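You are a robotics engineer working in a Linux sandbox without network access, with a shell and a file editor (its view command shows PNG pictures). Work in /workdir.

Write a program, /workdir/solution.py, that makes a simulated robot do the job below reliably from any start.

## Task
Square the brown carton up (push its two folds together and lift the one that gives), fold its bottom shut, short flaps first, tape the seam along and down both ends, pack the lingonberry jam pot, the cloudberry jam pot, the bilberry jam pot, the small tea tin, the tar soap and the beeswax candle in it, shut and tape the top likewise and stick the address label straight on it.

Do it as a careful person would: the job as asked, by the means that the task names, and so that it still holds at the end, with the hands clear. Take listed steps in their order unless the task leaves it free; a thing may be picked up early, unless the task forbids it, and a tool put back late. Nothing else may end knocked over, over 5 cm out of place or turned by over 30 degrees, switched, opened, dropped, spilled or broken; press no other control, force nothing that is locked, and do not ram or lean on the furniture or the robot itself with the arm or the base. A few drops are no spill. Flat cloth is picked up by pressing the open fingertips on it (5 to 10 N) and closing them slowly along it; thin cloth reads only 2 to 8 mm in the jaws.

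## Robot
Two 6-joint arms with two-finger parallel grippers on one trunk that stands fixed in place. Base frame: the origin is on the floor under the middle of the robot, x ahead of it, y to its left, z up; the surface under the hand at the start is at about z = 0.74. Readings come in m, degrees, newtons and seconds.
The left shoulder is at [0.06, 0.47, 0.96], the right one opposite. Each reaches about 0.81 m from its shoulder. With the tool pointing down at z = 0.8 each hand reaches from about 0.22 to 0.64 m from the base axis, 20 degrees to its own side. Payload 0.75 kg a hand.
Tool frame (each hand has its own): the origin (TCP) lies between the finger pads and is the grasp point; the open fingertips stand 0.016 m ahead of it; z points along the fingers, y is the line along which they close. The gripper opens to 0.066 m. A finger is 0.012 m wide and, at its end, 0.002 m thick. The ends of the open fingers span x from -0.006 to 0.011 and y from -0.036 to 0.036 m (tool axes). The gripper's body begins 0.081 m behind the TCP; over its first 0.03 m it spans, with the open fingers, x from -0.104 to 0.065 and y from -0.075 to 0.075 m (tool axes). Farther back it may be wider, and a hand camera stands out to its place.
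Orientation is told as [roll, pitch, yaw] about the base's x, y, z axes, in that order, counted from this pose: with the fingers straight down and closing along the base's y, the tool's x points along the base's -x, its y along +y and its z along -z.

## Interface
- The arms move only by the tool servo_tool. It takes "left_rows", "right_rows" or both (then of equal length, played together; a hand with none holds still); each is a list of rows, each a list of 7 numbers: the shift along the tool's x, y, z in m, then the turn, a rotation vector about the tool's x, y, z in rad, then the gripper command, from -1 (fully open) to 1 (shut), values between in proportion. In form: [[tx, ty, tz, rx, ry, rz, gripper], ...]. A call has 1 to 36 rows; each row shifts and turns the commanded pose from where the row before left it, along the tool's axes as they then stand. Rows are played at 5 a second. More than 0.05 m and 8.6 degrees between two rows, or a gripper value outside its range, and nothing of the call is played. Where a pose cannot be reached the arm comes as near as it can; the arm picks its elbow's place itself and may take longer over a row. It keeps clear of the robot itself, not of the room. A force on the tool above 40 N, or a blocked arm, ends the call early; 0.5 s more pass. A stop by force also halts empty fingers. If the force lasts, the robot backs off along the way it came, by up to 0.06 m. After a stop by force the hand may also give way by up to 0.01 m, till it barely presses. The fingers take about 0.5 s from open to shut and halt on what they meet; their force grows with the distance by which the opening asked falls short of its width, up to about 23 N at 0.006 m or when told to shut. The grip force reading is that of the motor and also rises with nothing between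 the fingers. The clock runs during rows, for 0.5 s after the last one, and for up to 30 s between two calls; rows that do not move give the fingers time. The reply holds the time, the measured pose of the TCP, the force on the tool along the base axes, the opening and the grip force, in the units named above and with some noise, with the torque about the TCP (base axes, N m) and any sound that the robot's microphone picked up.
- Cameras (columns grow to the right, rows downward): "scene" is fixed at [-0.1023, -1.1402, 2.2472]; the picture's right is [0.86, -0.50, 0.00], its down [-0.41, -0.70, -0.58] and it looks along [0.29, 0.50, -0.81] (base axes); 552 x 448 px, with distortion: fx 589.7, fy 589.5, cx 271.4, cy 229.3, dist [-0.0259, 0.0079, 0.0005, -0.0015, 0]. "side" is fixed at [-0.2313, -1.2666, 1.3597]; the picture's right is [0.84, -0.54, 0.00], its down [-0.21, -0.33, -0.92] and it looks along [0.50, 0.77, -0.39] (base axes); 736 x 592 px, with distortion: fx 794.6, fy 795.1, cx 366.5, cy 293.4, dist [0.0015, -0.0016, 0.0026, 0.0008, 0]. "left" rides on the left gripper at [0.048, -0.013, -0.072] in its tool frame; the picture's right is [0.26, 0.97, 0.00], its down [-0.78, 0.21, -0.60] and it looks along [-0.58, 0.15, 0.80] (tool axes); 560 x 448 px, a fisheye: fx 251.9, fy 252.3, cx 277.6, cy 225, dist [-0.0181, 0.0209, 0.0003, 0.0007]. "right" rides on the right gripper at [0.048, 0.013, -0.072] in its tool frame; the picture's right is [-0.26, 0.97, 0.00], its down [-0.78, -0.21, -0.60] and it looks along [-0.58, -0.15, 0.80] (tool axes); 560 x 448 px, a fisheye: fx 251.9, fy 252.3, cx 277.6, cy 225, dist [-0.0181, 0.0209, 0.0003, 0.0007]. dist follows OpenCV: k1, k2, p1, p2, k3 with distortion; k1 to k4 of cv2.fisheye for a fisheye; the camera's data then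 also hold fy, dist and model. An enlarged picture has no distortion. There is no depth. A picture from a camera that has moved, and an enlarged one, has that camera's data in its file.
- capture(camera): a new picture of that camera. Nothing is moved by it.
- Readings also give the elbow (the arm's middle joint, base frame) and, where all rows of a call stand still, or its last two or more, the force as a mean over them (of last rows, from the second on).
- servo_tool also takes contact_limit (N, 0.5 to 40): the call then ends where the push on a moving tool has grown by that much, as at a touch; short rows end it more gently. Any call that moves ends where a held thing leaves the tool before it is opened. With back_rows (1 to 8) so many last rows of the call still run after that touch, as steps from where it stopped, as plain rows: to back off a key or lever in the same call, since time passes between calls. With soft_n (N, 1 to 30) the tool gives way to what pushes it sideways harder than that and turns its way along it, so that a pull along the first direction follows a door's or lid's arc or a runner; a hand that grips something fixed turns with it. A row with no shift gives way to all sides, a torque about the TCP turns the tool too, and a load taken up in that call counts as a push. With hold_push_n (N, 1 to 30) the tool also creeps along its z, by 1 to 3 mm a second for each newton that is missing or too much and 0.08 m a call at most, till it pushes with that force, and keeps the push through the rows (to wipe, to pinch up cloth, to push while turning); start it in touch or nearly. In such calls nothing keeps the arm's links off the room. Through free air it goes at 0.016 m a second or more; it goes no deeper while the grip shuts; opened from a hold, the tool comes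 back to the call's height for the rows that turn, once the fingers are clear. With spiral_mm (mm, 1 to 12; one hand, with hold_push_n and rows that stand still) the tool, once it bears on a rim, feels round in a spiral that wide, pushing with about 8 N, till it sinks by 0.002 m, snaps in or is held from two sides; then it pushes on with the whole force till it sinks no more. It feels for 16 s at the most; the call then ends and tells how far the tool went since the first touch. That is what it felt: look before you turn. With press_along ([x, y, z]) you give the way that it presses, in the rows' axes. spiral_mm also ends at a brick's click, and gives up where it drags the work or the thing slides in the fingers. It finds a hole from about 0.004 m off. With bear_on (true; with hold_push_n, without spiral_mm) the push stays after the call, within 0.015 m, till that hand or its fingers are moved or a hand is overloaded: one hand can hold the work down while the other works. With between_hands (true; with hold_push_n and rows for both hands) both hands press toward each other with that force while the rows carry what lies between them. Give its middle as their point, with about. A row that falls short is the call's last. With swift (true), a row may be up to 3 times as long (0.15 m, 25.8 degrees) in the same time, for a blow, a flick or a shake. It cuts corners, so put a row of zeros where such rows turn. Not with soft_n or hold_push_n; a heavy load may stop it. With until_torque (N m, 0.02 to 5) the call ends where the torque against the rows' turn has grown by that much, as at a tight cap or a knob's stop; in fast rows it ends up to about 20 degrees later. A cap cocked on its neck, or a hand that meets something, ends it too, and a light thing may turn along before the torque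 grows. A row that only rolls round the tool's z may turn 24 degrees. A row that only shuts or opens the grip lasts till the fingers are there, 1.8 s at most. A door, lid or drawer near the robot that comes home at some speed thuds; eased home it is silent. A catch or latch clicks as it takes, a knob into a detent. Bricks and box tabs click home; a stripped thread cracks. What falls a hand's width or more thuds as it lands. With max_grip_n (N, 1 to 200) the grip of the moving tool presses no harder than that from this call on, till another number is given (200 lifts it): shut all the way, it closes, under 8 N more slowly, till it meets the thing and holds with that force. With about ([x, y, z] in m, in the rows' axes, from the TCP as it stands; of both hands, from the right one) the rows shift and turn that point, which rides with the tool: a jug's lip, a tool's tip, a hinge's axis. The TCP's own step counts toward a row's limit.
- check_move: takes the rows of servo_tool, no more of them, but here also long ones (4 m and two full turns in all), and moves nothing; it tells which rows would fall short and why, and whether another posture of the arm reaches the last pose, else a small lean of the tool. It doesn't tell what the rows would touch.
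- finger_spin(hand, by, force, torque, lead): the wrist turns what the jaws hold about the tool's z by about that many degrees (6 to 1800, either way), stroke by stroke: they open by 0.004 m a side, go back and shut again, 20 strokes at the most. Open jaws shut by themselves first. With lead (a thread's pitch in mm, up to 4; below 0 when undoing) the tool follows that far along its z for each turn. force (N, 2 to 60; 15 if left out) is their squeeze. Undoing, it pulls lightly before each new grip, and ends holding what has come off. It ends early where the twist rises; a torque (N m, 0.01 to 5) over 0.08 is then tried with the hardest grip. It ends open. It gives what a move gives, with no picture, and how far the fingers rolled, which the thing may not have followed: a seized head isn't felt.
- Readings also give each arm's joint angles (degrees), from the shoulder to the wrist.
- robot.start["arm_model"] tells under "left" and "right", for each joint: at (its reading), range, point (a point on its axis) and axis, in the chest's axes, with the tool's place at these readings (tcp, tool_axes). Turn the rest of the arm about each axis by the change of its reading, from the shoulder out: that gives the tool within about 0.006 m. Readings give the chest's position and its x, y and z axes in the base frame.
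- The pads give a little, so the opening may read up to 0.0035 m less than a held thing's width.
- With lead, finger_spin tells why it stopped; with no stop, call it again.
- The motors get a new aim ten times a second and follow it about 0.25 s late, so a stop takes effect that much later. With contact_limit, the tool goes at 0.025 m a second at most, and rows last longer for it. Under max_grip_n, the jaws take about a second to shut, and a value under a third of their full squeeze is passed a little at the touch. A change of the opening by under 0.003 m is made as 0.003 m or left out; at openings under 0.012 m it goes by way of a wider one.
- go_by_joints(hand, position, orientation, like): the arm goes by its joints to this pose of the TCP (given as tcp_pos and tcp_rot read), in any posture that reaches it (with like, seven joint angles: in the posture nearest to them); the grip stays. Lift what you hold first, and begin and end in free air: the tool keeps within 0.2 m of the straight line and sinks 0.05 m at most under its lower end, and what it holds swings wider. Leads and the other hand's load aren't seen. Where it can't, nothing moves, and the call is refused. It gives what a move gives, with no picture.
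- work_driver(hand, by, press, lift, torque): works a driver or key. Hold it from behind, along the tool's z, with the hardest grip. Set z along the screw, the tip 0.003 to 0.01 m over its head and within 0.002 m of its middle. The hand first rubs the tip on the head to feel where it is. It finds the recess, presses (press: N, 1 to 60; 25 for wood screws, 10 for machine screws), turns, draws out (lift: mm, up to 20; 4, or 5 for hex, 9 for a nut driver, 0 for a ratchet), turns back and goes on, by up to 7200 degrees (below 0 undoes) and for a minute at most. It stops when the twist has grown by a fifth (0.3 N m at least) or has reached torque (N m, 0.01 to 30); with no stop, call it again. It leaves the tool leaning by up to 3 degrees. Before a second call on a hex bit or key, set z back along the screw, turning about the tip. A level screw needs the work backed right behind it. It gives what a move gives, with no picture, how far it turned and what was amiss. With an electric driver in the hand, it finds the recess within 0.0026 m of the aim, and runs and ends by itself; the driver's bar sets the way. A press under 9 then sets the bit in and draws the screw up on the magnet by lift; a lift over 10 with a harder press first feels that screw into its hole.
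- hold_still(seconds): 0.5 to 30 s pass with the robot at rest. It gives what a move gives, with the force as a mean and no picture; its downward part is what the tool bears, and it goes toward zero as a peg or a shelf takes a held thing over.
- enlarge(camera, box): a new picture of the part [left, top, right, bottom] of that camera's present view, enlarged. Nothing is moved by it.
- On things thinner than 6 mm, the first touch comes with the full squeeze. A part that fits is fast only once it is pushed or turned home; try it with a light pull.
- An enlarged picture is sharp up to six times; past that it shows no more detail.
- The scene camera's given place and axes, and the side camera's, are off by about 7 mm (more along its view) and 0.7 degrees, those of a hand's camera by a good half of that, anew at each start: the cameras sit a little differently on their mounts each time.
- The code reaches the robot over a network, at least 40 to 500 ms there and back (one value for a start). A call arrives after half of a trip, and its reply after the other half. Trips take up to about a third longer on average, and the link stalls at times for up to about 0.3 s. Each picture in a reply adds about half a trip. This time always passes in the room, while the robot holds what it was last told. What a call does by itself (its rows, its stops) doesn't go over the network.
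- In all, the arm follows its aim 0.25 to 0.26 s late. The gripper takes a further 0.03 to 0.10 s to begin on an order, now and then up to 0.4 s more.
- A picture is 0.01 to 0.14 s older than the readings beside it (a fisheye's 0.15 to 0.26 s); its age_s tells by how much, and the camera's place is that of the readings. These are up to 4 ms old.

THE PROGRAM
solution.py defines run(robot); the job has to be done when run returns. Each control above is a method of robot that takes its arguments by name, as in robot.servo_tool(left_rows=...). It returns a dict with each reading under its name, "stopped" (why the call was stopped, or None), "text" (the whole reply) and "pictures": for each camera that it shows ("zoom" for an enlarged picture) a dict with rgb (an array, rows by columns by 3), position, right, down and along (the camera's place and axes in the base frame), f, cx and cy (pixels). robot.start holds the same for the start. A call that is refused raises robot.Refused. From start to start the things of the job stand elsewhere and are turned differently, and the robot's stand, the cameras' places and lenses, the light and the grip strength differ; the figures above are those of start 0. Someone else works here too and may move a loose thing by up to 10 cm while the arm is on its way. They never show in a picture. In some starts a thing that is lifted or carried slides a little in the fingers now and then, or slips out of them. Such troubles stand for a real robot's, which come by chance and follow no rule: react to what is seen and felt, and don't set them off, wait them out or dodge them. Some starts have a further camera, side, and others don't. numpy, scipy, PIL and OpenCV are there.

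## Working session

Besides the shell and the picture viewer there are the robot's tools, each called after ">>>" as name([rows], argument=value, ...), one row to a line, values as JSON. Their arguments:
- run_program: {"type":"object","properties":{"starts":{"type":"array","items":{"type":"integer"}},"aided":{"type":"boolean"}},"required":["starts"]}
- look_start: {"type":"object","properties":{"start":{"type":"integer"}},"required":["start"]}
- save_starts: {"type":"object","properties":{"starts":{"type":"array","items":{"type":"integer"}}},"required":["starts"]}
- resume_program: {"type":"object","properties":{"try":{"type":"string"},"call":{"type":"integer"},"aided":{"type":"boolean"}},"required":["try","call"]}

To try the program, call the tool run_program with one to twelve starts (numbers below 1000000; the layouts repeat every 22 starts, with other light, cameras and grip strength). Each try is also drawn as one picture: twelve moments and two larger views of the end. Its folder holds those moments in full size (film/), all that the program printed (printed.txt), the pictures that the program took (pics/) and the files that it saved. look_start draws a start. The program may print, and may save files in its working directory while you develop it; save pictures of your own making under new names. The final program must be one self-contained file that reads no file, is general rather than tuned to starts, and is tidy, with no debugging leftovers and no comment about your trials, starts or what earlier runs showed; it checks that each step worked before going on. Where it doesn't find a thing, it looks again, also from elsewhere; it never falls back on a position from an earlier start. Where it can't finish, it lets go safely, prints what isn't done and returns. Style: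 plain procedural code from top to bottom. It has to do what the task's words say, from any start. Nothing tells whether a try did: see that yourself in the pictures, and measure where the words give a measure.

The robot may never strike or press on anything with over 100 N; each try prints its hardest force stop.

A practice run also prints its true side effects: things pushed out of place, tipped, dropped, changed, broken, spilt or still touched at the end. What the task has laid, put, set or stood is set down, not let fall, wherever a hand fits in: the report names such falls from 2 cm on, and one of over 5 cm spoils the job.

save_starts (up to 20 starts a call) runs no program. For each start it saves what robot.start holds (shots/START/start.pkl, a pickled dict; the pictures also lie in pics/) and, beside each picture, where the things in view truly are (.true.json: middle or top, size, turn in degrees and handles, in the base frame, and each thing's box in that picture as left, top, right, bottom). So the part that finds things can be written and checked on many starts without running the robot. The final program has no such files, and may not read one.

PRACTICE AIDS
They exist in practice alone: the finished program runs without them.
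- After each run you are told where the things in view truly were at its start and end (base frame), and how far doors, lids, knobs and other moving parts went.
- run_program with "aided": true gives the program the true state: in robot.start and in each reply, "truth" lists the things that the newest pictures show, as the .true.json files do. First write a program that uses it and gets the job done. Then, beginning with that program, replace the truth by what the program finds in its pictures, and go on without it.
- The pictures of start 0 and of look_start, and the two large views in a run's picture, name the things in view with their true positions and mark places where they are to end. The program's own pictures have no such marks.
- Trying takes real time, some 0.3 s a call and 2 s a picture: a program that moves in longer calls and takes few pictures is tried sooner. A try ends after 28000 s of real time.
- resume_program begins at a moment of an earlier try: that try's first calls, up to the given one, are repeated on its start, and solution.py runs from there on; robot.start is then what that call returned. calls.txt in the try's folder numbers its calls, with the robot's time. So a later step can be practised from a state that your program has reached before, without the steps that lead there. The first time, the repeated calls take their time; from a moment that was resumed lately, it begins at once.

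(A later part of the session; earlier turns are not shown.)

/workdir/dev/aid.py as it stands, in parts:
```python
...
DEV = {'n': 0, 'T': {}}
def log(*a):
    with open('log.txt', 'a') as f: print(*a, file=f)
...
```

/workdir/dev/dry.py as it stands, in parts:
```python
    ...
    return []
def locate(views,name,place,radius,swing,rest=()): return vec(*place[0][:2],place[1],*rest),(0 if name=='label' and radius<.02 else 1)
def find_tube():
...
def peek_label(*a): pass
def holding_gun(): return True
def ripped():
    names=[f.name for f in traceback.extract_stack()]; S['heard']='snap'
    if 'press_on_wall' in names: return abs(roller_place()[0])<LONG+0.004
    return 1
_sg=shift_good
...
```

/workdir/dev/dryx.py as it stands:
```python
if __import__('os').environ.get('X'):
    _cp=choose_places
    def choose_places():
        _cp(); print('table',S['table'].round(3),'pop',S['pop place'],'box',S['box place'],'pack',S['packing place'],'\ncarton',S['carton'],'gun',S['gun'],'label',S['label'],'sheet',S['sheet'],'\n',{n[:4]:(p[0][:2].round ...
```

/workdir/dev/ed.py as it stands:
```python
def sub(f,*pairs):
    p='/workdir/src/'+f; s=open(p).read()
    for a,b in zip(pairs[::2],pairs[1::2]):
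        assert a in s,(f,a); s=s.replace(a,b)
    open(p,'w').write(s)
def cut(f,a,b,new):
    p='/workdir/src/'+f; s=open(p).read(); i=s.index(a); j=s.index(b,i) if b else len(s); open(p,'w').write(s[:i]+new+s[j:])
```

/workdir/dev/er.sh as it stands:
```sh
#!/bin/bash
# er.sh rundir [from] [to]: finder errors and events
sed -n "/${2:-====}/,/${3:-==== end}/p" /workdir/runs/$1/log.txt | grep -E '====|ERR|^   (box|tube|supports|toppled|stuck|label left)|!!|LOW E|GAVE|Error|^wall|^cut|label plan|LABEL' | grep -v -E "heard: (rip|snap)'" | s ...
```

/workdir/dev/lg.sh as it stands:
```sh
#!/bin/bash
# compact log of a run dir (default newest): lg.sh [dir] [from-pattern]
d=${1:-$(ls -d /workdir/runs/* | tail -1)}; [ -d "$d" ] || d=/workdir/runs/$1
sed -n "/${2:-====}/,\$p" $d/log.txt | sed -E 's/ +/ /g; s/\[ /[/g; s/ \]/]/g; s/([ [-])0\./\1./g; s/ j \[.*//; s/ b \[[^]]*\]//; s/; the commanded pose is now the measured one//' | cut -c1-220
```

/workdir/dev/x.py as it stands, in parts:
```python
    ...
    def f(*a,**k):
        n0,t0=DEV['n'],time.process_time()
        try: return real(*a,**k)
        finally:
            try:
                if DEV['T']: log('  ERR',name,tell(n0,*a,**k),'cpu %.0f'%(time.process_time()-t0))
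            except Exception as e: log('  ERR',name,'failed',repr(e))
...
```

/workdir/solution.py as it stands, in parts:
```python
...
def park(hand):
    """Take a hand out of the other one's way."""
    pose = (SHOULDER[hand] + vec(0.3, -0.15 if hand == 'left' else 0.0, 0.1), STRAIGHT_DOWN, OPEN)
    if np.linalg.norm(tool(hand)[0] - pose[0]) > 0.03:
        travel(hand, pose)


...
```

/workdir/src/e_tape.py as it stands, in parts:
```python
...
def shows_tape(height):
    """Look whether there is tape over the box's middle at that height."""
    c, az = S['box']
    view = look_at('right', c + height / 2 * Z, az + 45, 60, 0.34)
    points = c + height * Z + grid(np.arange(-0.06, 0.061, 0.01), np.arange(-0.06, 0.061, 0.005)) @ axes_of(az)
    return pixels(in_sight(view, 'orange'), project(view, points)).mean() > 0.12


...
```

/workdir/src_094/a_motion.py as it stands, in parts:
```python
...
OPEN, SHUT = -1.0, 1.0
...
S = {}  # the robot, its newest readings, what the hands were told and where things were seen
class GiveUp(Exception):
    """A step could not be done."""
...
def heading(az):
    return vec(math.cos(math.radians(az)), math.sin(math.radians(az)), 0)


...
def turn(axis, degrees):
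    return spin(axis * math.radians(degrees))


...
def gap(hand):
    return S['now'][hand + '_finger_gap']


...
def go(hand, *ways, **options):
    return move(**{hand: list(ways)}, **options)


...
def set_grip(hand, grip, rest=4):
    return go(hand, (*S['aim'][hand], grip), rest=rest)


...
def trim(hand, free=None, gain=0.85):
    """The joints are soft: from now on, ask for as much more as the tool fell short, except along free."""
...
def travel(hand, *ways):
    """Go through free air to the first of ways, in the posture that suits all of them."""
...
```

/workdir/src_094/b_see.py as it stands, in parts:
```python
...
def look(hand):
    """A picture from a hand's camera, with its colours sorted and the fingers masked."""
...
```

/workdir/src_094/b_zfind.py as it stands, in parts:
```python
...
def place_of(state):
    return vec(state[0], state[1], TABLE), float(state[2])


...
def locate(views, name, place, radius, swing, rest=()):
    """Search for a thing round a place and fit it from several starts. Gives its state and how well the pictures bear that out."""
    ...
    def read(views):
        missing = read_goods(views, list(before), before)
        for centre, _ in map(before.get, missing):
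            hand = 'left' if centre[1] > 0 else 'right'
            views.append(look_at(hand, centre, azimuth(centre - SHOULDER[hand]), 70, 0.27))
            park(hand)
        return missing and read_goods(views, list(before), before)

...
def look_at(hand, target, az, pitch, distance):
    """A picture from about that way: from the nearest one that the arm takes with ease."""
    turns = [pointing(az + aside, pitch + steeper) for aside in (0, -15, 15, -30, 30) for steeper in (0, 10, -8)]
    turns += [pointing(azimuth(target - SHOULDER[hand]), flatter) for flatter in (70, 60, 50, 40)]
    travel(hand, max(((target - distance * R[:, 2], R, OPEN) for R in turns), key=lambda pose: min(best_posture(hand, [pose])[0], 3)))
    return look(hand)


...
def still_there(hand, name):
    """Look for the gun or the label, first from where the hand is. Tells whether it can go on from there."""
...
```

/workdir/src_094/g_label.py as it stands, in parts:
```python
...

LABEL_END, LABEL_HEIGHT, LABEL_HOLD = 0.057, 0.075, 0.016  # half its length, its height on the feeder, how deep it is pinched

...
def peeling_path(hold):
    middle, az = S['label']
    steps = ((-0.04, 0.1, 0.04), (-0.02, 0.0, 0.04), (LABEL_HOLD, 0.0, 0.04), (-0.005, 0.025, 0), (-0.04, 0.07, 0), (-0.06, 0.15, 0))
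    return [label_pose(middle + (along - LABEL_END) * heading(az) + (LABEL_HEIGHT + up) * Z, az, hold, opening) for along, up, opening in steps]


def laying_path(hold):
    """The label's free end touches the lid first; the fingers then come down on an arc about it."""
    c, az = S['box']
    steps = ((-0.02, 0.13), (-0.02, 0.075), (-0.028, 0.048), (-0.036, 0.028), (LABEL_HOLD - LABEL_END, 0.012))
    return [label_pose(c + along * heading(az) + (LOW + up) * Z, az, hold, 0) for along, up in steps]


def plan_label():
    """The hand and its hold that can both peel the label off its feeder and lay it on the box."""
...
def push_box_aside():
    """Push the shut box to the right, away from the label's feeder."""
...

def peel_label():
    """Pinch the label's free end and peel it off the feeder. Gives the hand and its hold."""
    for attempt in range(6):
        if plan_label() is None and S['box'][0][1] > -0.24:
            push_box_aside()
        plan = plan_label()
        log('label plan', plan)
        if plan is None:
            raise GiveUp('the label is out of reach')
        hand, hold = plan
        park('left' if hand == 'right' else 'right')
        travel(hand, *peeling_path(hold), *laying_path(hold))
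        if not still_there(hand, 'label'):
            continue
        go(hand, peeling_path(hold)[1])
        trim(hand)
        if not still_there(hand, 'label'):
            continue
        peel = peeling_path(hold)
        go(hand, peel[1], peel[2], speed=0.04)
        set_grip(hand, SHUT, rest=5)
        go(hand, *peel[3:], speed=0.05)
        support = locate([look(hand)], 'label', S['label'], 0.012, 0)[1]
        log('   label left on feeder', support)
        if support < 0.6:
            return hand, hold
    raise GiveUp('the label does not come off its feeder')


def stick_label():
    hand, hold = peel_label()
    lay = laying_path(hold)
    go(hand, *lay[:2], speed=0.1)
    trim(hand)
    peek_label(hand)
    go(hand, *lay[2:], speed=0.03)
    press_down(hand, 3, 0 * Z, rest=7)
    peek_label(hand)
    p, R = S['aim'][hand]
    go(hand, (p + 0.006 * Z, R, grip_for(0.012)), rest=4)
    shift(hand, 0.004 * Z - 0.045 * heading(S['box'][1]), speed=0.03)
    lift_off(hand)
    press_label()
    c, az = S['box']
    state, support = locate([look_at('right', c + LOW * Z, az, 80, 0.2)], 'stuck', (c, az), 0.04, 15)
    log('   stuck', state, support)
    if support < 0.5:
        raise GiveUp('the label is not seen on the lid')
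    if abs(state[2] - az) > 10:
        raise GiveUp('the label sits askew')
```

```bash
cd /workdir && bash dev/lg.sh 094_start34 '==== *stick_label' | cut -c1-200 | head -40; bash dev/er.sh 094_start34 | tail -12 | cut -c1-200
```

```text
==== stick_label 807 t1517 10:01:07
label plan ('left', (30, 0, 90))
[808] t1520 T park:1104 r p [.357 -.47 1.054] e [-3 0 -6] [0 1 0] F [-6 0 -5] gap 66
[809] t1522 travel:306 l p [.36 .32 1.051] e [0 0 -9] [1 2 0] F [-1 2 -4] gap 40
[810] t1525 T peel_label:2192 l p [.54 .134 .915] e [-2 3 -8] [0 1 0] F [-6 7 2] gap 40
 label [.66 .13 .033] .94
 ERR still_there label +5,-0,+0.0 cpu 0
[812] t1527 peel_label:2195 l p [.564 .136 .815] e [-5 4 -8] [1 1 0] F [-6 6 4] gap 40
 label [.675 .131 .235] .76
 ERR still_there label +20,+1,+0.2 cpu 0
[814] t1530 peel_label:2200 l p [.62 .132 .82] e [-1 -1 -3] [0 0 0] F [-8 6 5] gap 40
[815] t1532 peel_label:2201 l p [.619 .13 .82] e [-1 -2 -3] [0 0 0] F [-13 9 7] gap 9
[816] !! ['stopped in row 9 (left hand): the force on the tool passed its limit at 40 N (the readings are from after the stop); the commanded pose is now the mea']
[816] t1535 peel_label:2202 l p [.587 .148 .822] e [0 0 0] [0 0 0] F [-12 8 4] gap 9
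 label left on feeder .1571148904663744
[818] t1541 stick_label:2213 l p [.361 -.09 .928] e [1 0 6] [0 -1 0] F [-1 -2 4] gap 0
 @820 bt=90 K=92 ft=90 lb=90 lt=90 L=88 rt=90 [.401, -.022, .79] -7.0 90
 LABEL [.397, -.08, .896] -85.0 42 [.857, .935] True
[821] t1545 stick_label:2216 l p [.343 -.088 .859] e [4 0 0] [0 0 0] F [0 -2 4] gap 0
[822] t1547 press_down:247 l p [.342 -.089 .857] e [3 -1 -2] [-1 -1 0] F [-2 8 6] gap 0
 @824 bt=90 K=92 ft=90 lb=90 lt=90 L=88 rt=90 [.401, -.022, .79] -7.0 90
 LABEL [.388, -.08, .852] -84.0 6 [.839, .864] True
[825] t1550 stick_label:2220 l p [.342 -.088 .855] e [3 0 -8] [0 -1 0] F [1 -3 1] gap 12
[826] t1552 stick_label:2221 l p [.304 -.082 .855] e [10 2 -12] [1 -1 0] F [4 -15 -2] gap 12
[827] t1554 lift_off:1313 l p [.295 -.082 .941] e [1 1 -26] [2 0 0] F [2 -4 -6] gap 12
[828] t1555 travel:306 l p [.295 -.082 .944] e [1 1 -23] [2 0 0] F [2 -13 -4] gap 66
[829] t1560 T park:1104 l p [.362 .318 1.052] e [2 -2 -8] [0 1 0] F [9 -3 1] gap 66
[830] t1561 travel:306 r p [.359 -.47 1.056] e [-1 0 -4] [0 1 0] F [6 0 4] gap 40
[831] t1562 T press_label:2171 r p [.431 -.102 .947] e [-4 -1 -8] [-1 1 1] F [-11 -12 -3] gap 40
[832] t1564 press_label:2173 r p [.433 -.101 .873] e [-2 0 -2] [0 0 0] F [1 2 4] gap 40
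[833] t1567 press_label:2175 r p [.434 -.1 .855] e [-1 1 8] [0 0 1] F [1 1 18] gap 39
[834] t1568 press_label:2176 r p [.431 -.105 .868] e [-4 -4 -22] [-2 2 0] F [0 0 -5] gap 40
[835] t1569 press_label:2173 r p [.406 -.101 .858] e [-1 -3 -17] [-1 1 0] F [11 13 -3] gap 40
[836] t1571 press_label:2175 r p [.408 -.098 .854] e [1 0 7] [1 -1 0] F [6 8 5] gap 40
[837] t1572 press_label:2176 r p [.407 -.1 .883] e [-1 -2 -7] [0 0 0] F [0 1 -6] gap 40
[838] t1574 press_label:2173 r p [.38 -.095 .874] e [0 -1 -1] [0 0 0] F [9 13 -2] gap 40
[839] t1576 press_label:2175 r p [.382 -.094 .862] e [2 1 15] [1 -1 0] F [1 2 4] gap 40
[840] t1577 press_label:2176 r p [.379 -.097 .885] e [0 -3 -5] [0 0 0] F [0 1 -5] gap 40
[841] t1578 press_label:2173 r p [.352 -.091 .876] e [0 1 1] [0 0 0] F [9 13 -2] gap 40
[842] t1581 press_label:2175 r p [.352 -.09 .861] e [1 2 14] [1 -1 0] F [1 3 4] gap 40
==== survey 0 t0| supports {'tar so': .97, 'lingon': .91, 'cloudb': .87, 'bilber': .94, 'small ': .88, 'beeswa': .92}| survey tar -2,-1,+0.6 | ling -2,-0 | clou -3,+0 | bilb -2,+1 | smal -1,+1 | bees 
== clear_work_area 29 t35| good bees -1,-0| good bees -1,+0| good tar +0,-1,+0.0| good tar -0,-1,+0.1| good bilb +1,-0| good bilb +3,+0| good ling +3,+0| good ling +5,+1
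== square_up 82 t164| carton ? wall 2/2.0 at [.497 -.139] -109| carton ? wall 2/2.0 at [.476 -.178] -92| carton ? wall 2/2.0 at [.414 -.168] -89| carton ? wall 2/2.0 at [.424 -.166] -86|s.93| tube ? w
== stand_up 197 t347|s.88| box -0,+0,+0.2 f0/0 n5/-0 l0/0 r3/0 at [.423 -.093] -5 cpu 4
== shut_flaps 212 t382|s.85| box +2,+0,-.5 f56/56 n6/-0 l-1/0 r4/0 at [.425 -.095] -6 cpu 4|s.84| box +5,+0,-.1 f56/56 n60/56 l-1/0 r3/0 at [.429 -.096] -5 cpu 4|s.87| box +6,-1,-.5 f91/88 n64/80 l29/
== tape_seam 261 t501| still_there gun ?|wall 1 False 8 0|wall 1 True 8 .016|wall at .006325510551230665 .01681388806462263|wall -1 True 61 0|cut low False|cut True|s.87| box +3,+1,+0.3 f82/90 n80/90 
== turn_over 392 t712|s.95| box -2,+0,+0.2 f1/-0 n5/0 l1/0 r3/1 at [.418 -.119] -6 cpu 4
== pack 417 t769|s.88| box -5,+1,+0.5 f0/-0 n7/0 l1/0 r3/0 at [.413 -.245] -1 cpu 4| good ling +2,+1|s.91| box -2,-1,+0.1 f0/-0 n6/0 l-2/0 r4/0 at [.417 -.247] -1 cpu 3| good clou -2,-0| good clou -0,
== shut_top 626 t1158|s.87| box -3,+1,-.5 f2/-0 n6/0 l0/-1 r1/-1 at [.41 -.257] 2 cpu 4|s.83| box -2,+1,+0.1 f2/-0 n5/0 l-0/-1 r2/0 at [.389 -.097] -6 cpu 4|s.83| box +1,+0,-.1 f59/54 n5/0 l-2/-1 r3/0
== tape_seam 702 t1328| still_there gun ?|wall 1 True 8 0|wall at .004856683355860883 .0039226118379480914|wall -1 True 61 0|cut low False|cut False|cut low True|cut True|s.84| box -2,+0,-.2 f87/90 n8
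== stick_label 807 t1517|label plan ('left', (30, 0, 90))| still_there label +5,-0,+0.0| still_there label +20,+1,+0.2|[816] !! ['stopped in row 9 (left hand): the force on the tool passed its limit a
== end 849 t1589|
```

```bash
cd /workdir && cat > /tmp/e.py <<'E'
exec(open('/workdir/dev/ed.py').read())
sub('g_label.py','0.057, 0.075, 0.016','0.057, 0.075, 0.013')
cut('g_label.py','def peel_label():','def stick_label():','''def peel_label():
    """Pinch the label's free end and peel it off the feeder. Gives the hand and its hold."""
    deeper = 0
    for _ in range(8):
        if plan_label() is None and S['box'][0][1] > -0.24:
            push_box_aside()
        plan = plan_label()
        log('label plan', plan)
        if plan is None:
            raise GiveUp('the label is out of reach')
        hand, hold = plan
        park('left' if hand == 'right' else 'right')
        travel(hand, *peeling_path(hold), *laying_path(hold))
        if not still_there(hand, 'label'):
            continue
        peel = [(p + deeper * heading(S['label'][1]), *rest) for p, *rest in peeling_path(hold)]
        go(hand, peel[1])
        trim(hand)
        if label_on_feeder(hand):
            go(hand, peel[1], peel[2], speed=0.04)
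            set_grip(hand, SHUT, rest=5)
            log('   pinched', gap(hand))
            if gap(hand) > 0.003:  # the feeder's lip is in the fingers too
                deeper -= 0.006
                go(hand, peel[2], rest=5)
            elif go(hand, *peel[3:], speed=0.05) and not label_on_feeder(hand):
                return hand, hold
            else:
                deeper += 0.005
                continue
        go(hand, peel[1], peel[0], speed=0.06)
    raise GiveUp('the label does not come off its feeder')


''')
sub('g_label.py','def peel_label():','''def label_on_feeder(hand):
    support = locate([look(hand)], 'label', S['label'], 0.012, 0)[1]
    log('   label on feeder', support)
    return support > 0.55


def peel_label():''')
E
python3 /tmp/e.py; grep -h "label left on feeder\|^ *label \[" runs/09[2-4]*/log.txt | sed -E 's/ +/ /g; s/label \[[^]]*\]//; s/label left on feeder (....).*/L\1\n/' | tr '\n' ' '
```

```text
  0.93   0.9  L0.37    0.93   0.48   0.91   0.88  L0.00    0.91   0.87  L0.22    0.91   0.77  L0.39    0.91   0.82  L0.23    0.93   0.9  L0.20    0.94   0.9  L0.33    0.94   0.76  L0.15    0.92   0.87  L0.25    0.91   0.83  label left on feeder 0.0   0.9   0.84  L0.09    0.91   0.85  L0.25  
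```

```bash
cd /workdir && cat > /tmp/e.py <<'E'
exec(open('/workdir/dev/ed.py').read())
cut('g_label.py','def label_on_feeder(hand):','def peel_label():','''def label_on_feeder(hand):
    """Whether the label is seen where it was. From the side, its place along its length is not sure."""
    middle, az = S['label']
    state, support = locate([look(hand)], 'label', S['label'], 0.015, 5)
    log('   label on feeder', state, support)
    along, across, _ = np.abs((place_of(state)[0] - middle) @ turn(Z, az))
    return support > 0.6 and along < 0.028 and across < 0.012


''')
sub('../dev/dry.py',"(0 if name=='label' and radius<.02 else 1)","(0 if name=='label' and SHUT in S['grip'].values() and any(f.name=='label_on_feeder' for f in traceback.extract_stack()) else 1)",
 "def holding_gun(): return True","def holding_gun(): return True\ndef shows_tape(height):\n    look_at('right', S['box'][0] + height / 2 * Z, S['box'][1] + 45, 60, 0.34); return not any(f.name=='turn_over' for f in traceback.extract_stack())\n_gap=gap\ndef gap(h): return 0 if DEV['stage']=='stick_label' else _gap(h)")
E
python3 /tmp/e.py; grep -h "stuck" runs/09[2-4]*/log.txt | sed -E 's/ +/ /g' | cut -c1-50; bash dev/dryall.sh
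```

```text
 stuck [ 0.391 -0.265 -0.038] 0.9143368503268466
 stuck [ 0.389 -0.136 -7.934] 0.9150794006892883
 stuck [ 0.388 -0.265 -0.703] 0.8905484573059131
 stuck [ 0.378 -0.266 1.673] 0.8816947461689271
 stuck [ 0.397 -0.267 0.996] 0.9116953909607824
 stuck [ 0.369 -0.262 -1.235] 0.9152541130016312
 stuck [ 0.403 -0.097 -5.106] 0.8973887611997543
 stuck [ 0.391 -0.08 6.233] 0.9141980016522447
 stuck [ 0.388 -0.271 0.66 ] 0.9249354211983009
 stuck [ 0.389 -0.119 -4.176] 0.916358839542258
 stuck [ 0.387 -0.125 -9.33 ] 0.9103158986111576
 stuck [ 0.395 -0.262 1.911] 0.9130480102656694
0 cpu 7 M8 P2 | label plan ('right', (38, 0, 90)) |  659 t1383
1 cpu 5 M8 P1 | label plan ('right', (38, 0, -90)) |  629 t1341
2 cpu 10 M8 P3 | label plan ('right', (38, -20, -90)) |  684 t1412 10:35:42 | NEAR fix r place_carton 11 | NEAR fix r lift_tube
3 cpu 11 M7 P1 | label plan ('right', (38, 0, -90)) |  618 t1321
4 cpu 6 M8 P2 | label plan ('left', (38, 0, 90)) |  652 t1353 10:35:59 | NEAR fix r lift_tube
5 cpu 6 M6 P2 | label plan ('right', (38, 0, 90)) |  635 t1340 10:36:05 | NEAR fix r lift_tube
6 cpu 5 M7 P2 | label plan ('left', (30, 0, 90)) |  646 t1346
7 cpu 6 M6 P2 | label plan ('right', (38, 0, -90)) |  628 t1326
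8 cpu 8 M9 P2 | label plan ('right', (38, 0, -90)) |  669 t1394
9 cpu 5 M7 P1 | label plan ('left', (38, 20, 90)) |  613 t1290
10 cpu 5 M7 P2 | label plan ('right', (38, 20, 90)) |  646 t1359 10:36:34 | NEAR fix r place_carton
11 cpu 6 M8 P1 | label plan ('left', (38, 0, 90)) |  625 t1288
12 cpu 5 M8 P2 | label plan ('left', (30, 0, 90)) |  656 t1358
13 cpu 6 M9 P2 | label plan ('right', (38, 20, 90)) |  670 t1410
14 cpu 7 M8 P1 | label plan ('left', (38, 0, 90)) |  625 t1316
15 cpu 8 M8 P2 | label plan ('right', (38, 0, 90)) |  663 t1380
16 cpu 5 M8 P2 | label plan ('left', (30, 35, 90)) |  652 t1360 10:35:58 | E r pick_up -2 | E r carry -2
17 cpu 5 M7 P2 | label plan ('left', (38, 35, 90)) |  642 t1336
18 cpu 6 M8 P1 | label plan ('left', (30, 0, 90)) |  629 t1324
19 cpu 8 M6 P2 | label plan ('left', (30, 35, 90)) |  629 t1324 10:36:17 | NEAR fix r place_carton 5 | NEAR lingo r take_gun 9 | NEAR lingo r put_gun_back
20 cpu 6 M8 P2 | label plan ('right', (38, 0, 90)) |  664 t1372 10:36:22 | NEAR small r place_carton 0 | NEAR fix r lift_tube
21 cpu 5 M8 P1 | label plan ('right', (38, 0, 90)) |  635 t1356
```

```bash
cd /workdir && V=1 python3 dev/dry.py 16 19 20 2>&1 | grep -E "cpu|MOVE|NEAR|LOW|rolls" | sed -E 's/ +/ /g' | tr '\n' '|' | cut -c1-3000; echo; grep -h '!!' runs/094_start39/log.txt runs/094_start41/log.txt -A2 | sed -E 's/ +/ /g' | cut -c1-170
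```

```text
16 cpu 4 ==== survey 0 t0 10:36:57|MOVE bilbe [0.41 0.24] [0.42 0.26]|MOVE cloud [0.55 0.18] [0.58 0.23]|MOVE tar s [0.43 0.11] [ 0.51 -0.75]|LOW EASE (travel) -2 right pick_up:1125|LOW EASE -2 right carry:1148|MOVE beesw [0.51 0.08] [ 0.4 -0.8]|MOVE lingo [ 0.63 -0.07] [ 0.48 -0.86]|MOVE small [ 0.39 -0.09] [ 0.39 -0.72]|rolls {'left': 0, 'right': 0}|MOVE cloud [0.58 0.23] [ 0.4 -0.01]|MOVE bilbe [0.42 0.26] [ 0.4 -0.01]|NEAR gun r place_carton 16|NEAR fix r lift_tube 17|NEAR tar s r take_gun 19|NEAR small r put_gun_back 29|NEAR tar s r put_gun_back 21|19 cpu 5 ==== survey 0 t0 10:37:01|MOVE cloud [0.3 0.09] [ 0.3 -0.62]|MOVE small [0.45 0.03] [ 0.46 -0.83]|MOVE tar s [ 0.27 -0. ] [ 0.3 -0.85]|MOVE bilbe [ 0.36 -0.07] [ 0.4 -0.91]|MOVE lingo [ 0.48 -0.13] [ 0.38 -0.82]|rolls {'left': 0, 'right': -5}|MOVE beesw [0.58 0.09] [ 0.36 -0.01]|NEAR gun r place_carton 16|NEAR fix r place_carton 5|NEAR fix r lift_tube 14|NEAR lingo r take_gun 9|NEAR small r take_gun 17|NEAR lingo r put_gun_back 7|NEAR small r put_gun_back 16|20 cpu 4 ==== survey 0 t0 10:37:06|MOVE tar s [0.43 0.15] [0.4 0.24]|MOVE lingo [0.33 0.11] [0.56 0.24]|MOVE cloud [0.42 0.06] [ 0.58 -0.38]|MOVE small [0.3 0.03] [ 0.53 -0.47]|MOVE beesw [ 0.44 -0.05] [ 0.3 -0.59]|rolls {'left': 0, 'right': -5}|MOVE lingo [0.56 0.24] [ 0.36 -0.01]|MOVE bilbe [0.54 0.12] [ 0.36 -0.01]|MOVE tar s [0.4 0.24] [ 0.36 -0.01]|NEAR fix r place_carton 19|NEAR small r place_carton 0|NEAR cloud r place_carton 24|NEAR fix r lift_tube 12|

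[167] !! ['stopped in row 4 (right hand): the force on the tool passed its limit at 40 N (the readings are from after the stop); the commanded pose is now the me']
[167] t279 fold_over:1529 r p [ 0.362 -0.245 0.891] e [0 0 0] [0 0 0] b [0 0 0] F [5 7 4] gap 66 j [ 48 28 91 -22 91 -36]
[168] t280 fold_over:1529 r p [ 0.362 -0.245 0.891] e [ 1 -6 3] [0 0 0] b [0 0 0] F [ -8 -12 3] gap 66 j [ 48 28 91 -21 91 -36]
--
[261] !! ['heard: rip']
[261] t481 press_on_wall:1901 r p [ 0.479 -0.166 1.101] e [15 -7 1] [ 0 -1 0] b [ 1 5 25] F [ 8 1 -6] gap 22 j [ 21 8 87 50 56 -79]
 @262 bb=90 K=93 fb=90 lb=90 rb=90 R=87 [0.38, -0.053, 0.864] 171.0 90
--
[268] !! ['heard: rip']
[268] t490 press_down:247 r p [ 0.444 -0.161 1.127] e [-2 6 0] [ 1 -1 0] b [-5 -1 24] F [9 5 4] gap 22 j [ 24 1 91 50 55 -78]
 top found 2 [82. 8. 11.]
--
[273] !! ['heard: rip']
[273] t495 press_down:247 r p [ 0.42 -0.169 1.127] e [-1 1 0] [ 1 -1 0] b [-5 -2 24] F [7 2 4] gap 22 j [ 24 -4 97 49 54 -78]
 top at [60. -6. 11.] 1
[274] !! ['heard: rip']
[274] t497 press_down:247 r p [ 0.41 -0.168 1.128] e [0 1 0] [ 1 -1 0] b [-5 -2 24] F [10 2 5] gap 22 j [ 25 -5 98 48 54 -77]
 top at [49. -8. 11.] 1
--
[276] !! ['heard: rip']
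[276] t499 press_down:247 r p [ 0.385 -0.164 1.128] e [-1 0 0] [0 0 0] b [-5 -2 24] F [9 3 4] gap 22 j [ 28 -9 102 47 53 -74]
 top at [ 22. -11. 11.] 1
--
[283] !! ['heard: rip']
[283] t508 press_down:247 r p [ 0.373 -0.162 1.128] e [-1 1 0] [0 0 0] b [-5 -2 24] F [9 4 4] gap 22 j [ 29 -10 103 46 52 -72]
 top at [ 9. -10. 11.] 1
[284] !! ['heard: rip']
[284] t510 press_down:247 r p [ 0.361 -0.16 1.128] e [-2 0 0] [0 0 0] b [-5 -3 24] F [8 3 4] gap 22 j [ 31 -12 105 45 51 -70]
 top at [ -4. -11. 11.] 1
--
[286] !! ['heard: rip']
[286] t512 press_down:247 r p [ 0.337 -0.157 1.127] e [-1 -1 0] [ 1 -1 0] b [-5 -3 24] F [6 1 9] gap 22 j [ 34 -16 109 44 48 -68]
 top at [-25. -9. 11.] 1
--
[288] !! ['heard: rip']
[288] t514 press_down:247 r p [ 0.313 -0.152 1.128] e [-2 1 0] [ 0 -1 0] b [-5 -3 24] F [5 3 6] gap 22 j [ 38 -19 112 40 46 -64]
 top at [-49. -9. 11.] 1
[289] !! ['heard: rip']
[289] t516 press_down:247 r p [ 0.301 -0.15 1.128] e [-2 1 0] [0 0 0] b [-5 -3 24] F [2 2 5] gap 22 j [ 40 -20 113 39 45 -61]
 top at [-62. -9. 11.] 1
[290] !! ['heard: rip']
[290] t517 press_down:247 r p [ 0.289 -0.148 1.128] e [-2 0 0] [ 0 -1 0] b [-5 -3 24] F [6 2 8] gap 22 j [ 42 -22 114 38 44 -59]
 top at [-74. -9. 11.] 1
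--
[292] !! ['heard: rip']
[292] t519 press_down:247 r p [ 0.266 -0.144 1.128] e [-2 0 0] [0 0 0] b [-5 -3 24] F [4 1 8] gap 22 j [ 47 -24 116 33 42 -52]
 top at [-100. -11. 11.] 1
--
[309] !! ['heard: rip']
[309] t542 press_on_wall:1901 r p [ 0.096 -0.084 1.032] e [-14 3 0] [1 1 1] b [-1 -3 37] F [-9 10 -4] gap 22 j [110 -10 130 -77 57 42]
 @310 bb=90 K=93 fb=90 lb=90 rb=90 R=87 [0.38, -0.054, 0.864] 171.0 90
--
[311] !! ['heard: rip, snap']
[311] t549 cut_tape:1989 r p [ 0.161 -0.08 1.084] e [0 1 3] [-1 -1 0] b [-1 -3 37] F [ 2 6 -1] gap 22 j [ 85 -18 117 -29 40 8]
cut low True
--
[606] !! ['heard: rip']
[606] t1119 press_on_wall:1901 r p [ 0.494 -0.148 1.029] e [17 -6 2] [ 0 -2 0] b [ 4 6 26] F [18 4 -3] gap 22 j [ 22 15 91 57 50 -92]
 @607 bt=90 K=93 ft=90 lb=90 lt=90 L=87 [0.386, -0.036, 0.79] -8.0 90
--
[613] !! ['heard: rip']
[613] t1128 press_down:247 r p [ 0.459 -0.144 1.055] e [0 7 0] [ 2 -1 0] b [-3 0 27] F [8 5 2] gap 22 j [ 25 8 97 58 48 -91]
 top found 2 [83. 11. 12.]
--
[617] !! ['heard: rip']
[617] t1132 press_down:247 r p [ 0.449 -0.154 1.056] e [2 3 0] [ 1 -2 0] b [-3 0 27] F [10 2 3] gap 22 j [ 24 5 100 59 48 -93]
 top at [76. -1. 13.] 1
--
[619] !! ['heard: rip']
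[619] t1135 press_down:247 r p [ 0.425 -0.153 1.056] e [2 1 0] [ 1 -1 0] b [-3 -2 27] F [8 2 4] gap 22 j [ 26 2 104 57 47 -90]
 top at [51. -7. 12.] 1
[620] !! ['heard: rip']
[620] t1136 press_down:247 r p [ 0.413 -0.152 1.056] e [2 0 0] [0 0 0] b [-3 -3 27] F [10 2 4] gap 22 j [ 27 0 106 56 46 -89]
 top at [38. -9. 12.] 1
[621] !! ['heard: rip']
[621] t1137 press_down:247 r p [ 0.402 -0.15 1.056] e [3 0 0] [0 0 0] b [-3 -3 27] F [9 3 3] gap 22 j [ 28 -2 108 56 45 -88]
 top at [26. -9. 12.] 1
--
[629] !! ['heard: rip']
[629] t1148 press_down:247 r p [ 0.377 -0.147 1.056] e [1 0 0] [0 0 0] b [-3 -3 27] F [7 3 3] gap 22 j [ 31 -6 112 56 42 -87]
 top at [ 0. -9. 13.] 1
[630] !! ['heard: rip']
[630] t1149 press_down:247 r p [ 0.364 -0.146 1.057] e [0 0 0] [0 0 0] b [-3 -3 27] F [8 4 3] gap 22 j [ 32 -7 114 55 42 -85]
 top at [-14. -10. 13.] 1
[631] !! ['heard: rip']
[631] t1150 press_down:247 r p [ 0.353 -0.144 1.056] e [1 0 0] [0 0 0] b [-3 -3 27] F [8 3 3] gap 22 j [ 34 -9 116 54 41 -84]
 top at [-25. -10. 13.] 1
--
[633] !! ['heard: rip']
[633] t1153 press_down:247 r p [ 0.328 -0.14 1.056] e [0 0 0] [0 0 0] b [-3 -3 27] F [8 4 3] gap 22 j [ 37 -12 119 53 38 -81]
 top at [-50. -10. 12.] 1
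[634] !! ['heard: rip']
[634] t1154 press_down:247 r p [ 0.316 -0.139 1.056] e [0 0 0] [0 0 0] b [-3 -4 27] F [8 4 3] gap 22 j [ 39 -14 121 52 37 -79]
 top at [-62. -11. 13.] 1
--
[636] !! ['heard: rip']
[636] t1156 press_down:247 r p [ 0.293 -0.136 1.057] e [1 0 0] [0 0 0] b [-3 -4 27] F [8 4 4] gap 22 j [ 42 -17 123 50 34 -76]
 top at [-85. -10. 13.] 1
[637] !! ['heard: rip']
[637] t1158 press_down:247 r p [ 0.28 -0.134 1.057] e [0 0 0] [0 0 0] b [-3 -4 27] F [7 4 3] gap 22 j [ 44 -18 124 48 33 -72]
 top at [-99. -11. 13.] 1
--
[654] !! ['heard: rip']
[654] t1181 press_on_wall:1901 r p [ 0.108 -0.08 0.959] e [-12 2 0] [1 1 0] b [-1 -2 34] F [-8 8 -8] gap 22 j [106 -1 138 -91 52 62]
 @655 bb=90 bt=90 K=93 ft=90 lt=90 rt=90 [0.386, -0.036, 0.79] -7.0 90
--
[657] !! ['heard: snap']
[657] t1190 cut_tape:1992 r p [ 0.204 -0.078 1.109] e [-2 3 -6] [-2 0 0] b [-1 -2 34] F [ -2 -1 -10] gap 22 j [ 70 -16 108 1 43 -20]
cut True
--
[208] !! ['stopped in row 4 (right hand): the force on the tool passed its limit at 40 N (the readings are from after the stop); the commanded pose is now the me']
[208] t346 fold_over:1529 r p [ 0.367 -0.251 0.89 ] e [0 0 0] [0 0 0] b [0 0 0] F [3 4 3] gap 66 j [ 50 28 92 -27 88 -38]
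[209] t348 fold_over:1529 r p [ 0.366 -0.251 0.891] e [ 0 -4 3] [0 0 0] b [0 0 0] F [-5 -8 2] gap 66 j [ 50 27 93 -26 88 -38]
--
[331] !! ['heard: rip']
[331] t579 press_on_wall:1901 r p [ 0.475 -0.159 1.108] e [14 -6 2] [-1 -2 0] b [-1 3 24] F [16 5 -4] gap 22 j [ 24 6 87 44 54 -78]
 @332 bb=90 K=93 fb=90 lb=90 rb=90 R=87 [0.374, -0.064, 0.864] 170.0 90
--
[335] !! ['heard: rip']
[335] t586 press_down:247 r p [ 0.445 -0.149 1.129] e [ 0 1 -18] [1 0 0] b [-4 -2 23] F [10 5 4] gap 22 j [ 28 1 90 43 52 -74]
 @336 bb=90 K=93 fb=90 lb=90 rb=90 R=87 [0.374, -0.064, 0.864] 170.0 90
--
[341] !! ['heard: rip']
[341] t592 press_down:247 r p [ 0.423 -0.15 1.129] e [2 0 0] [ 0 -1 0] b [-4 -2 23] F [9 4 4] gap 22 j [ 29 -2 95 42 50 -73]
 top at [63. 22. 12.] 1
--
[343] !! ['heard: rip']
[343] t594 press_down:247 r p [ 0.399 -0.145 1.129] e [1 0 0] [ 0 -1 0] b [-4 -2 23] F [9 4 4] gap 22 j [ 32 -6 98 41 49 -71]
 top at [37. 22. 12.] 1
[344] !! ['heard: rip']
[344] t595 press_down:247 r p [ 0.387 -0.144 1.129] e [ 2 -1 0] [ 0 -1 0] b [-4 -2 23] F [9 5 4] gap 22 j [ 34 -8 100 40 48 -70]
 top at [26. 21. 12.] 1
--
[351] !! ['heard: rip']
[351] t605 press_down:247 r p [ 0.375 -0.141 1.128] e [2 0 0] [0 0 0] b [-4 -2 23] F [7 4 2] gap 22 j [ 35 -9 102 39 47 -67]
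 top at [12. 21. 12.] 1
--
[353] !! ['heard: rip']
[353] t607 press_down:247 r p [ 0.351 -0.136 1.128] e [1 0 0] [0 0 0] b [-4 -2 23] F [8 5 4] gap 22 j [ 38 -12 105 36 45 -63]
 top at [-13. 19. 12.] 1
[354] !! ['heard: rip']
[354] t609 press_down:247 r p [ 0.339 -0.134 1.128] e [1 0 0] [0 0 0] b [-4 -2 23] F [8 5 4] gap 22 j [ 40 -13 106 36 44 -62]
 top at [-25. 20. 12.] 1
--
[356] !! ['heard: rip']
[356] t611 press_down:247 r p [ 0.316 -0.13 1.128] e [1 0 0] [0 0 0] b [-4 -3 23] F [8 6 4] gap 22 j [ 44 -16 109 32 42 -57]
 top at [-50. 20. 12.] 1
[357] !! ['heard: rip']
[357] t612 press_down:247 r p [ 0.305 -0.128 1.128] e [ 2 -1 0] [ 0 -1 0] b [-4 -3 23] F [6 3 8] gap 22 j [ 46 -18 111 30 40 -55]
 top at [-58. 21. 12.] 1
--
[359] !! ['heard: rip']
[359] t614 press_down:247 r p [ 0.281 -0.122 1.128] e [2 0 0] [0 0 0] b [-4 -2 23] F [6 5 6] gap 22 j [ 51 -20 112 26 38 -48]
 top at [-83. 22. 11.] 1
[360] !! ['heard: rip']
[360] t616 press_down:247 r p [ 0.269 -0.121 1.128] e [ 2 -1 0] [0 0 0] b [-4 -2 23] F [4 4 8] gap 22 j [ 53 -21 113 23 37 -45]
 top at [-95. 20. 11.] 1
--
[376] !! ['heard: rip']
[376] t639 press_on_wall:1901 r p [ 0.093 -0.057 1.032] e [-12 2 0] [1 1 1] b [-2 0 38] F [-8 9 -6] gap 22 j [111 -4 123 -80 57 41]
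 @377 bb=90 K=93 fb=90 lb=90 rb=90 R=87 [0.374, -0.064, 0.864] 170.0 90
--
[379] !! ['heard: snap']
[379] t648 cut_tape:1992 r p [ 0.191 -0.061 1.19 ] e [-1 1 3] [-1 -1 0] b [-2 0 38] F [ -3 -7 -10] gap 22 j [ 78 -13 90 -11 57 -10]
cut True
--
[646] !! ['heard: rip']
[646] t1188 press_on_wall:1901 r p [ 0.489 -0.153 1.029] e [18 -6 1] [ 0 -1 0] b [ 5 6 24] F [18 4 -4] gap 22 j [ 24 13 94 53 47 -92]
 @647 bt=90 K=93 ft=90 lb=90 lt=90 L=87 [0.387, -0.041, 0.79] -9.0 90
--
[652] !! ['heard: rip']
[652] t1196 press_down:247 r p [ 0.461 -0.145 1.055] e [1 4 0] [ 2 -1 0] b [-2 1 25] F [9 5 3] gap 22 j [ 27 7 98 54 45 -90]
 top found 1 [84. 14. 12.]
--
[657] !! ['heard: rip']
[657] t1201 press_down:247 r p [ 0.441 -0.153 1.055] e [6 0 0] [ 1 -1 0] b [-2 0 25] F [9 5 3] gap 22 j [ 27 3 103 53 44 -90]
 top at [68. 0. 12.] 1
[658] !! ['heard: rip']
[658] t1203 press_down:247 r p [ 0.429 -0.152 1.055] e [5 0 0] [ 0 -1 0] b [-2 0 25] F [9 3 5] gap 22 j [ 28 1 105 52 43 -89]
 top at [55. -2. 12.] 1
[659] !! ['heard: rip']
[659] t1204 press_down:247 r p [ 0.417 -0.151 1.055] e [ 5 -1 0] [ 0 -1 0] b [-2 0 25] F [9 4 5] gap 22 j [ 29 -1 107 52 42 -89]
 top at [42. -3. 12.] 1
--
[661] !! ['heard: rip']
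[661] t1206 press_down:247 r p [ 0.393 -0.146 1.056] e [ 5 -1 0] [0 0 0] b [-2 0 25] F [9 3 3] gap 22 j [ 32 -4 110 51 41 -86]
 top at [15. -4. 12.] 1
--
[668] !! ['heard: rip']
[668] t1216 press_down:247 r p [ 0.38 -0.144 1.055] e [4 0 0] [0 0 0] b [-2 0 25] F [9 4 4] gap 22 j [ 34 -6 112 51 40 -84]
 top at [ 1. -4. 12.] 1
[669] !! ['heard: rip']
[669] t1217 press_down:247 r p [ 0.368 -0.142 1.055] e [4 0 0] [0 0 0] b [-2 -1 25] F [9 4 3] gap 22 j [ 35 -7 114 50 38 -82]
 top at [-12. -5. 12.] 1
--
[671] !! ['heard: rip']
[671] t1219 press_down:247 r p [ 0.345 -0.138 1.055] e [4 0 0] [0 0 0] b [-2 -1 25] F [8 4 3] gap 22 j [ 38 -10 117 48 36 -79]
 top at [-34. -5. 12.] 1
[672] !! ['heard: rip']
[672] t1221 press_down:247 r p [ 0.333 -0.136 1.055] e [4 0 0] [0 0 0] b [-2 -1 25] F [8 5 3] gap 22 j [ 40 -12 119 47 34 -78]
 top at [-46. -4. 12.] 1
--
[674] !! ['heard: rip']
[674] t1223 press_down:247 r p [ 0.309 -0.132 1.055] e [ 4 -1 0] [0 0 0] b [-2 -1 25] F [7 5 3] gap 22 j [ 44 -15 122 45 32 -74]
 top at [-70. -5. 12.] 1
[675] !! ['heard: rip']
[675] t1224 press_down:247 r p [ 0.297 -0.13 1.055] e [ 3 -1 0] [0 0 0] b [-2 -1 25] F [8 5 3] gap 22 j [ 46 -16 123 43 30 -70]
 top at [-82. -5. 11.] 1
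--
[677] !! ['heard: rip']
[677] t1226 press_down:247 r p [ 0.269 -0.125 1.051] e [ 0 0 -4] [0 1 0] b [-2 -1 25] F [2 3 0] gap 22 j [ 51 -18 126 39 28 -63]
 top at [-114. -6. 7.] 1
--
[694] !! ['heard: rip']
[694] t1250 press_on_wall:1901 r p [ 0.112 -0.069 0.96 ] e [-11 2 1] [1 1 0] b [-4 2 30] F [ -8 10 -10] gap 22 j [108 2 133 -93 52 60]
 @695 bb=90 bt=90 K=93 ft=90 lt=90 rt=90 [0.387, -0.041, 0.79] -9.0 90
--
[699] !! ['heard: snap']
[699] t1270 cut_tape:1989 r p [ 0.176 -0.065 1.01 ] e [0 3 2] [-1 -1 0] b [-4 2 30] F [ 2 8 -5] gap 22 j [ 84 -11 124 -43 26 19]
cut low True
```

```bash
cd /workdir && sed -n 9,214p src/d_carton.py
```

```text
def tip_at(point, R, grip=OPEN):
    return point - 0.016 * R[:, 2], R, grip


def tip(hand):
    p, R = tool(hand)
    return p + 0.016 * R[:, 2]


def lift_off(hand, by=0.1):
    go(hand, in_reach(hand, raised(S['aim'][hand], by), 0.595))


def feel(hand, pose, direction, first, last):
    """Step from a pose along a direction till the hand lags or is pushed back. Tells how far to aim for a bare touch."""
    lags, pushes = [], []
    for distance in np.arange(first, last, 0.004):
        if not go(hand, (pose[0] + distance * direction, *pose[1:]), speed=0.05):
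            return (tool(hand)[0] - pose[0]) @ direction
        lags.append((S['aim'][hand][0] - tool(hand)[0]) @ direction)
        pushes.append(-direction @ S['now'][hand + '_force'])
        if lags[-1] > lags[0] + 0.004 or pushes[-1] > pushes[0] + 12:
            break
    return distance - lags[-1] + lags[0]


def touch_down(hand, pose):
    """Lower the fingertips till something stops them. Tells how far above the pose that is."""
    go(hand, raised(pose, 0.027))
    trim(hand)
    return -feel(hand, pose, -Z, -0.012, 0.017)


def edge_pushes():
    """Straight pushes on an edge of the flat carton, with the open fingertips or, at a corner, the shut ones: their
    starts, ways, ends and grips, and the shifts and turns that they give it, all in the carton's own axes."""
    pushes = []
    for side, (depth, half) in zip((0, 90, 180, 270), 2 * [(0.186, 0.123), (0.127, 0.182)]):
        for offset, skew in grid([0.03 - half, *np.linspace(0.06 - half, half - 0.06, 5), half - 0.03], range(-24, 25, 12)):
            (way, across), spread = axes_of(side + 180 + skew), 0.034 * (abs(offset) < half - 0.05)
            start = depth * heading(side) + offset * heading(side + 90) - (0.019 + 0.02 * spread * abs(skew)) * way
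            middle, az = 0 * Z, 0.0
            for length in np.arange(0.02, 0.29, 0.005):
                for point in (start + length * way + spread * s * across for s in (-1, 1)):
                    (out, along), lever = axes_of(side + az), np.cross(Z, point - middle) / GYRATION
                    give = np.eye(3) + np.outer(lever, lever)
                    force = np.linalg.solve(give, way)
                    force = np.clip(force @ along / max(0.01, -force @ out), -FRICTION, FRICTION) * along - out
                    force *= max(0, depth - (point - middle) @ out) / -(out @ give @ force)
                    middle, az = middle + force, az + math.degrees(lever @ force / GYRATION)
                if abs((start + length * way - middle) @ along) > half - (0.04 if spread else 0.018):
                    break
                pushes.append((start, side + 180 + skew, start + length * way, OPEN if spread else SHUT, middle, az))
    return [np.array(column) for column in zip(*pushes)]


def misplacement(middle, az):
    P, pop_az = S['pop place']
    d = middle - 0.075 * heading(pop_az) - P
    return np.sqrt(2.5 * d[..., 0] ** 2 + d[..., 1] ** 2 + (0.0035 * wrap(az - pop_az)) ** 2)


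def room_map(blocks):
    """A function that tells quickly how far points on the table, given as complex numbers, are from the blocks."""
    field = clearance(grid(np.arange(200) * 0.005, np.arange(280) * 0.005 - 1, [TABLE]), blocks).reshape(200, 280)
    return lambda p: field[np.clip(p.real * 200 + 0.5, 0, 199).astype(int), np.clip(p.imag * 200 + 200.5, 0, 279).astype(int)]


def push_outcomes(middle, az, loose, firm):
    """Where each push would take the carton, and what that costs: much, if it would move a loose thing."""
    ring = np.array([0.182 * s + 0.123j * t for s, t in grid(np.linspace(-1, 1, 9), np.linspace(-1, 1, 7)) if max(abs(s), abs(t)) == 1])
    starts, _, ends, _, shifts, swings = S['pushes']
    starts, ends, shifts, flat = starts @ turn(Z, -az), ends @ turn(Z, -az), shifts @ turn(Z, -az), (1, 1j, 0)
    now, half_way, last = (((middle + s * shifts) @ flat)[:, None] + np.exp(1j * np.radians(az + s * swings))[:, None] * ring for s in (0, 0.5, 1))
    cost = 0.012 + 0.04 * np.linalg.norm(ends - starts, axis=1)
    for room, wanted, weight in ((loose, 0.014, 50), (firm, 0, 0.8)):
        wanted = min(wanted, room(now[0]).min() - 0.002)
        cost += weight * np.maximum(0, wanted - np.minimum(room(half_way), room(last)).min(axis=1))
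        cost += np.minimum(room((middle + starts) @ flat), room((middle + ends) @ flat)) < 0.022
    return middle + shifts, az + swings, cost


def push_path(middle, az, k, blocks):
    """The right hand's path for the push of that number, if there is one."""
    start, way, end, grip = (column[k] for column in S['pushes'][:4])
    points = middle + np.r_[[start + 0.1 * Z], np.linspace(start, end, 5)] @ turn(Z, -az)
    for pitch, aside in grid((90, 75, 62), (0, 180, 90, -90) if grip == SHUT else (0, 180)):
        path = [tip_at(point, pointing(az + way + aside, pitch), float(grip)) for point in points]
        if all(room_for(pose, blocks) > 0.012 for pose in path[::-1]) and best_posture('right', path)[0] > 1:
            return path[0], path[1], path[-1]
    return None


def best_push(middle, az):
    """Plan up to five pushes toward where the carton is popped open. Gives the first one's path and outcome."""
    def to_go(middles, azimuths):
        return misplacement(middles, azimuths) + 0.004 * np.maximum(0, np.abs(wrap(azimuths - S['pop place'][1])) - 20)

    blocks, firm = obstacles()[:-1], room_map(fixtures()[4:])
    loose = room_map(blocks[:4] + [good_block(name) for name in S['goods']])
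    plans, best = [(middle, az, 0, None)], (to_go(middle, az), None)
    for _ in range(5):
        middles, azimuths, costs = map(np.array, zip(*(push_outcomes(*plan[:2], loose, firm) for plan in plans)))
        costs += np.array([plan[2] for plan in plans])[:, None]
        totals, kept, tried = costs + to_go(middles, azimuths), {}, set()
        for i, k in zip(*np.unravel_index(np.argsort(totals, axis=None)[:3000], totals.shape)):
            cell = (*np.round(middles[i, k] / 0.03), round(azimuths[i, k] / 7))
            trial = (i, *S['pushes'][0][k], cell)
            if costs[i, k] < best[0] - 0.005 and cell not in kept and trial not in tried and len(kept) < 25:
                tried.add(trial)
                path = push_path(*plans[i][:2], k, blocks)
                if path:
                    kept[cell] = (middles[i, k], azimuths[i, k], costs[i, k], plans[i][3] or (path, middles[i, k], azimuths[i, k]))
                    best = (totals[i, k], kept[cell][3]) if totals[i, k] < best[0] else best
        plans = list(kept.values())
        if not plans:
            break
    return best[1]


def place_carton():
    """Push the flat carton to where both hands reach its folds."""
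    S['pushes'] = edge_pushes()
    for _ in range(14):
        find_carton()
        O, az = S['carton']
        miss = misplacement(O + 0.075 * heading(az), az)
        push = best_push(O + 0.075 * heading(az), az) if miss > 0.024 else None
        if push is None:
            break
        (above, first, last), middle, az = push
        S['carton'] = (middle - 0.075 * heading(az), az)
        travel('right', above, first, last)
        level = touch_down('right', first) + 0.004
        if level < -0.007:  # beyond the table's edge there is nothing to feel, so the carton's top has to tell
            go('right', raised(first, 0.045))
            level = touch_down('right', (first[0] + 0.09 * unit(last[0] - first[0]) + 0.008 * Z, *first[1:])) + 0.004
            shift('right', 0.035 * Z)
            go('right', raised(first, level + 0.03), rest=0)
        go('right', raised(first, level + 0.015), raised(first, level), speed=0.08)
        for _ in range(2):
            if go('right', raised(last, level), speed=0.07):
                trim('right')
        go('right', (last[0] + 0.015 * unit(first[0] - last[0]) + 0.02 * Z, last[1]), raised(last, 0.12))
    if miss > 0.05:
        raise GiveUp('the carton could not be brought within reach')


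def pop_open(height):
    """Push the two folds together and lift the right one till the carton gives.

    It gives only where the fingertips' corners meet the folds near their creases."""
    O, az = S['carton']
    ex, R = heading(az), pointing(az + 180, 77)
    stop, start = tip_at(O - 0.122 * ex, pointing(az, 55, 90), SHUT), tip_at(O + 0.277 * ex, R, 0.5)
    travel('left', raised(stop, 0.1), stop, tip_at(O - 0.13 * ex, pointing(az, 44)))
    go('left', raised(stop, touch_down('left', stop) - 0.007))
    travel('right', raised(start, 0.1), start, *[fold_pose(O, az, angle, 0) for angle in (20, 90, 135)])
    level = touch_down('right', start) + height + 0.002
    wanted = tool('right')[0][2] + height

    def toward(length, rise):
        foot = O + ((tip('left') - O) @ ex) * ex + ((tip('left') - O) @ heading(az + 90) * 0.5) * heading(az + 90)
        return tip_at(foot + level * Z + length * sloping(ex, rise), R, 0.5)

    def span():
        return np.linalg.norm(tip('right') - tip('left'))

    for _ in range(3):
        go('right', raised(start, level + 0.02), raised(start, level), speed=0.05)
        go('right', toward(0.337, 0), speed=0.05)
        miss = wanted - tool('right')[0][2]
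        if abs(miss) < 0.0013:
            break
        level += 0.8 * np.clip(miss, -0.005, 0.005)
    flat = span()
    for length, rise in ((0.337, 11), (0.327, 12), (0.318, 12), (0.31, 12)) if flat > 0.352 else ():
        if not go('right', toward(length, rise), speed=0.05, rest=3):
            break
        if span() < flat - 0.004:
            go('right', toward(0.312, 17), speed=0.04, rest=8)
            break
    S['carton'], S['wall angle'] = (O + ((tip('left') - O) @ ex + 0.108) * ex, az), 11
    go('right', toward(0.35, 9), toward(0.39, 6), speed=0.05)
    shift('left', 0.03 * Z - 0.02 * ex, 0.09 * Z - 0.04 * ex)
    lift_off('right')


def fold_pose(O, az, angle, squeeze):
    """The right fingers' sides on the free fold, with the side walls at an angle to the table."""
    ex = heading(az)
    R = pointing(az + 180, 90 + np.interp(angle, [12, 50, 70, 90, 125, 150], [-13, 4, 15, 38, 38, 25]))
    touch = vec(-0.009, 0, 0) - np.interp(angle, [55, 85], [0.02, 0]) * vec(0.32, 0, 1)
    return O + 0.106 * ex + 0.005 * Z + (0.15 - squeeze) * sloping(ex, angle) - R @ touch, R, OPEN


def fold_over():
    """Fold the walls well past square, so that they spring back to it."""
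    O, az = S['carton']
    ex = heading(az)
    stop = tip_at(O - 0.116 * ex, pointing(az, 44))
    travel('left', raised(stop, 0.08), stop)
    stop = raised(stop, touch_down('left', stop))
    if O[1] > FOLDING_Y + 0.012:
        go('left', stop)
        stop = (stop[0] + (O[1] - FOLDING_Y + 0.01) * ex, *stop[1:])
```

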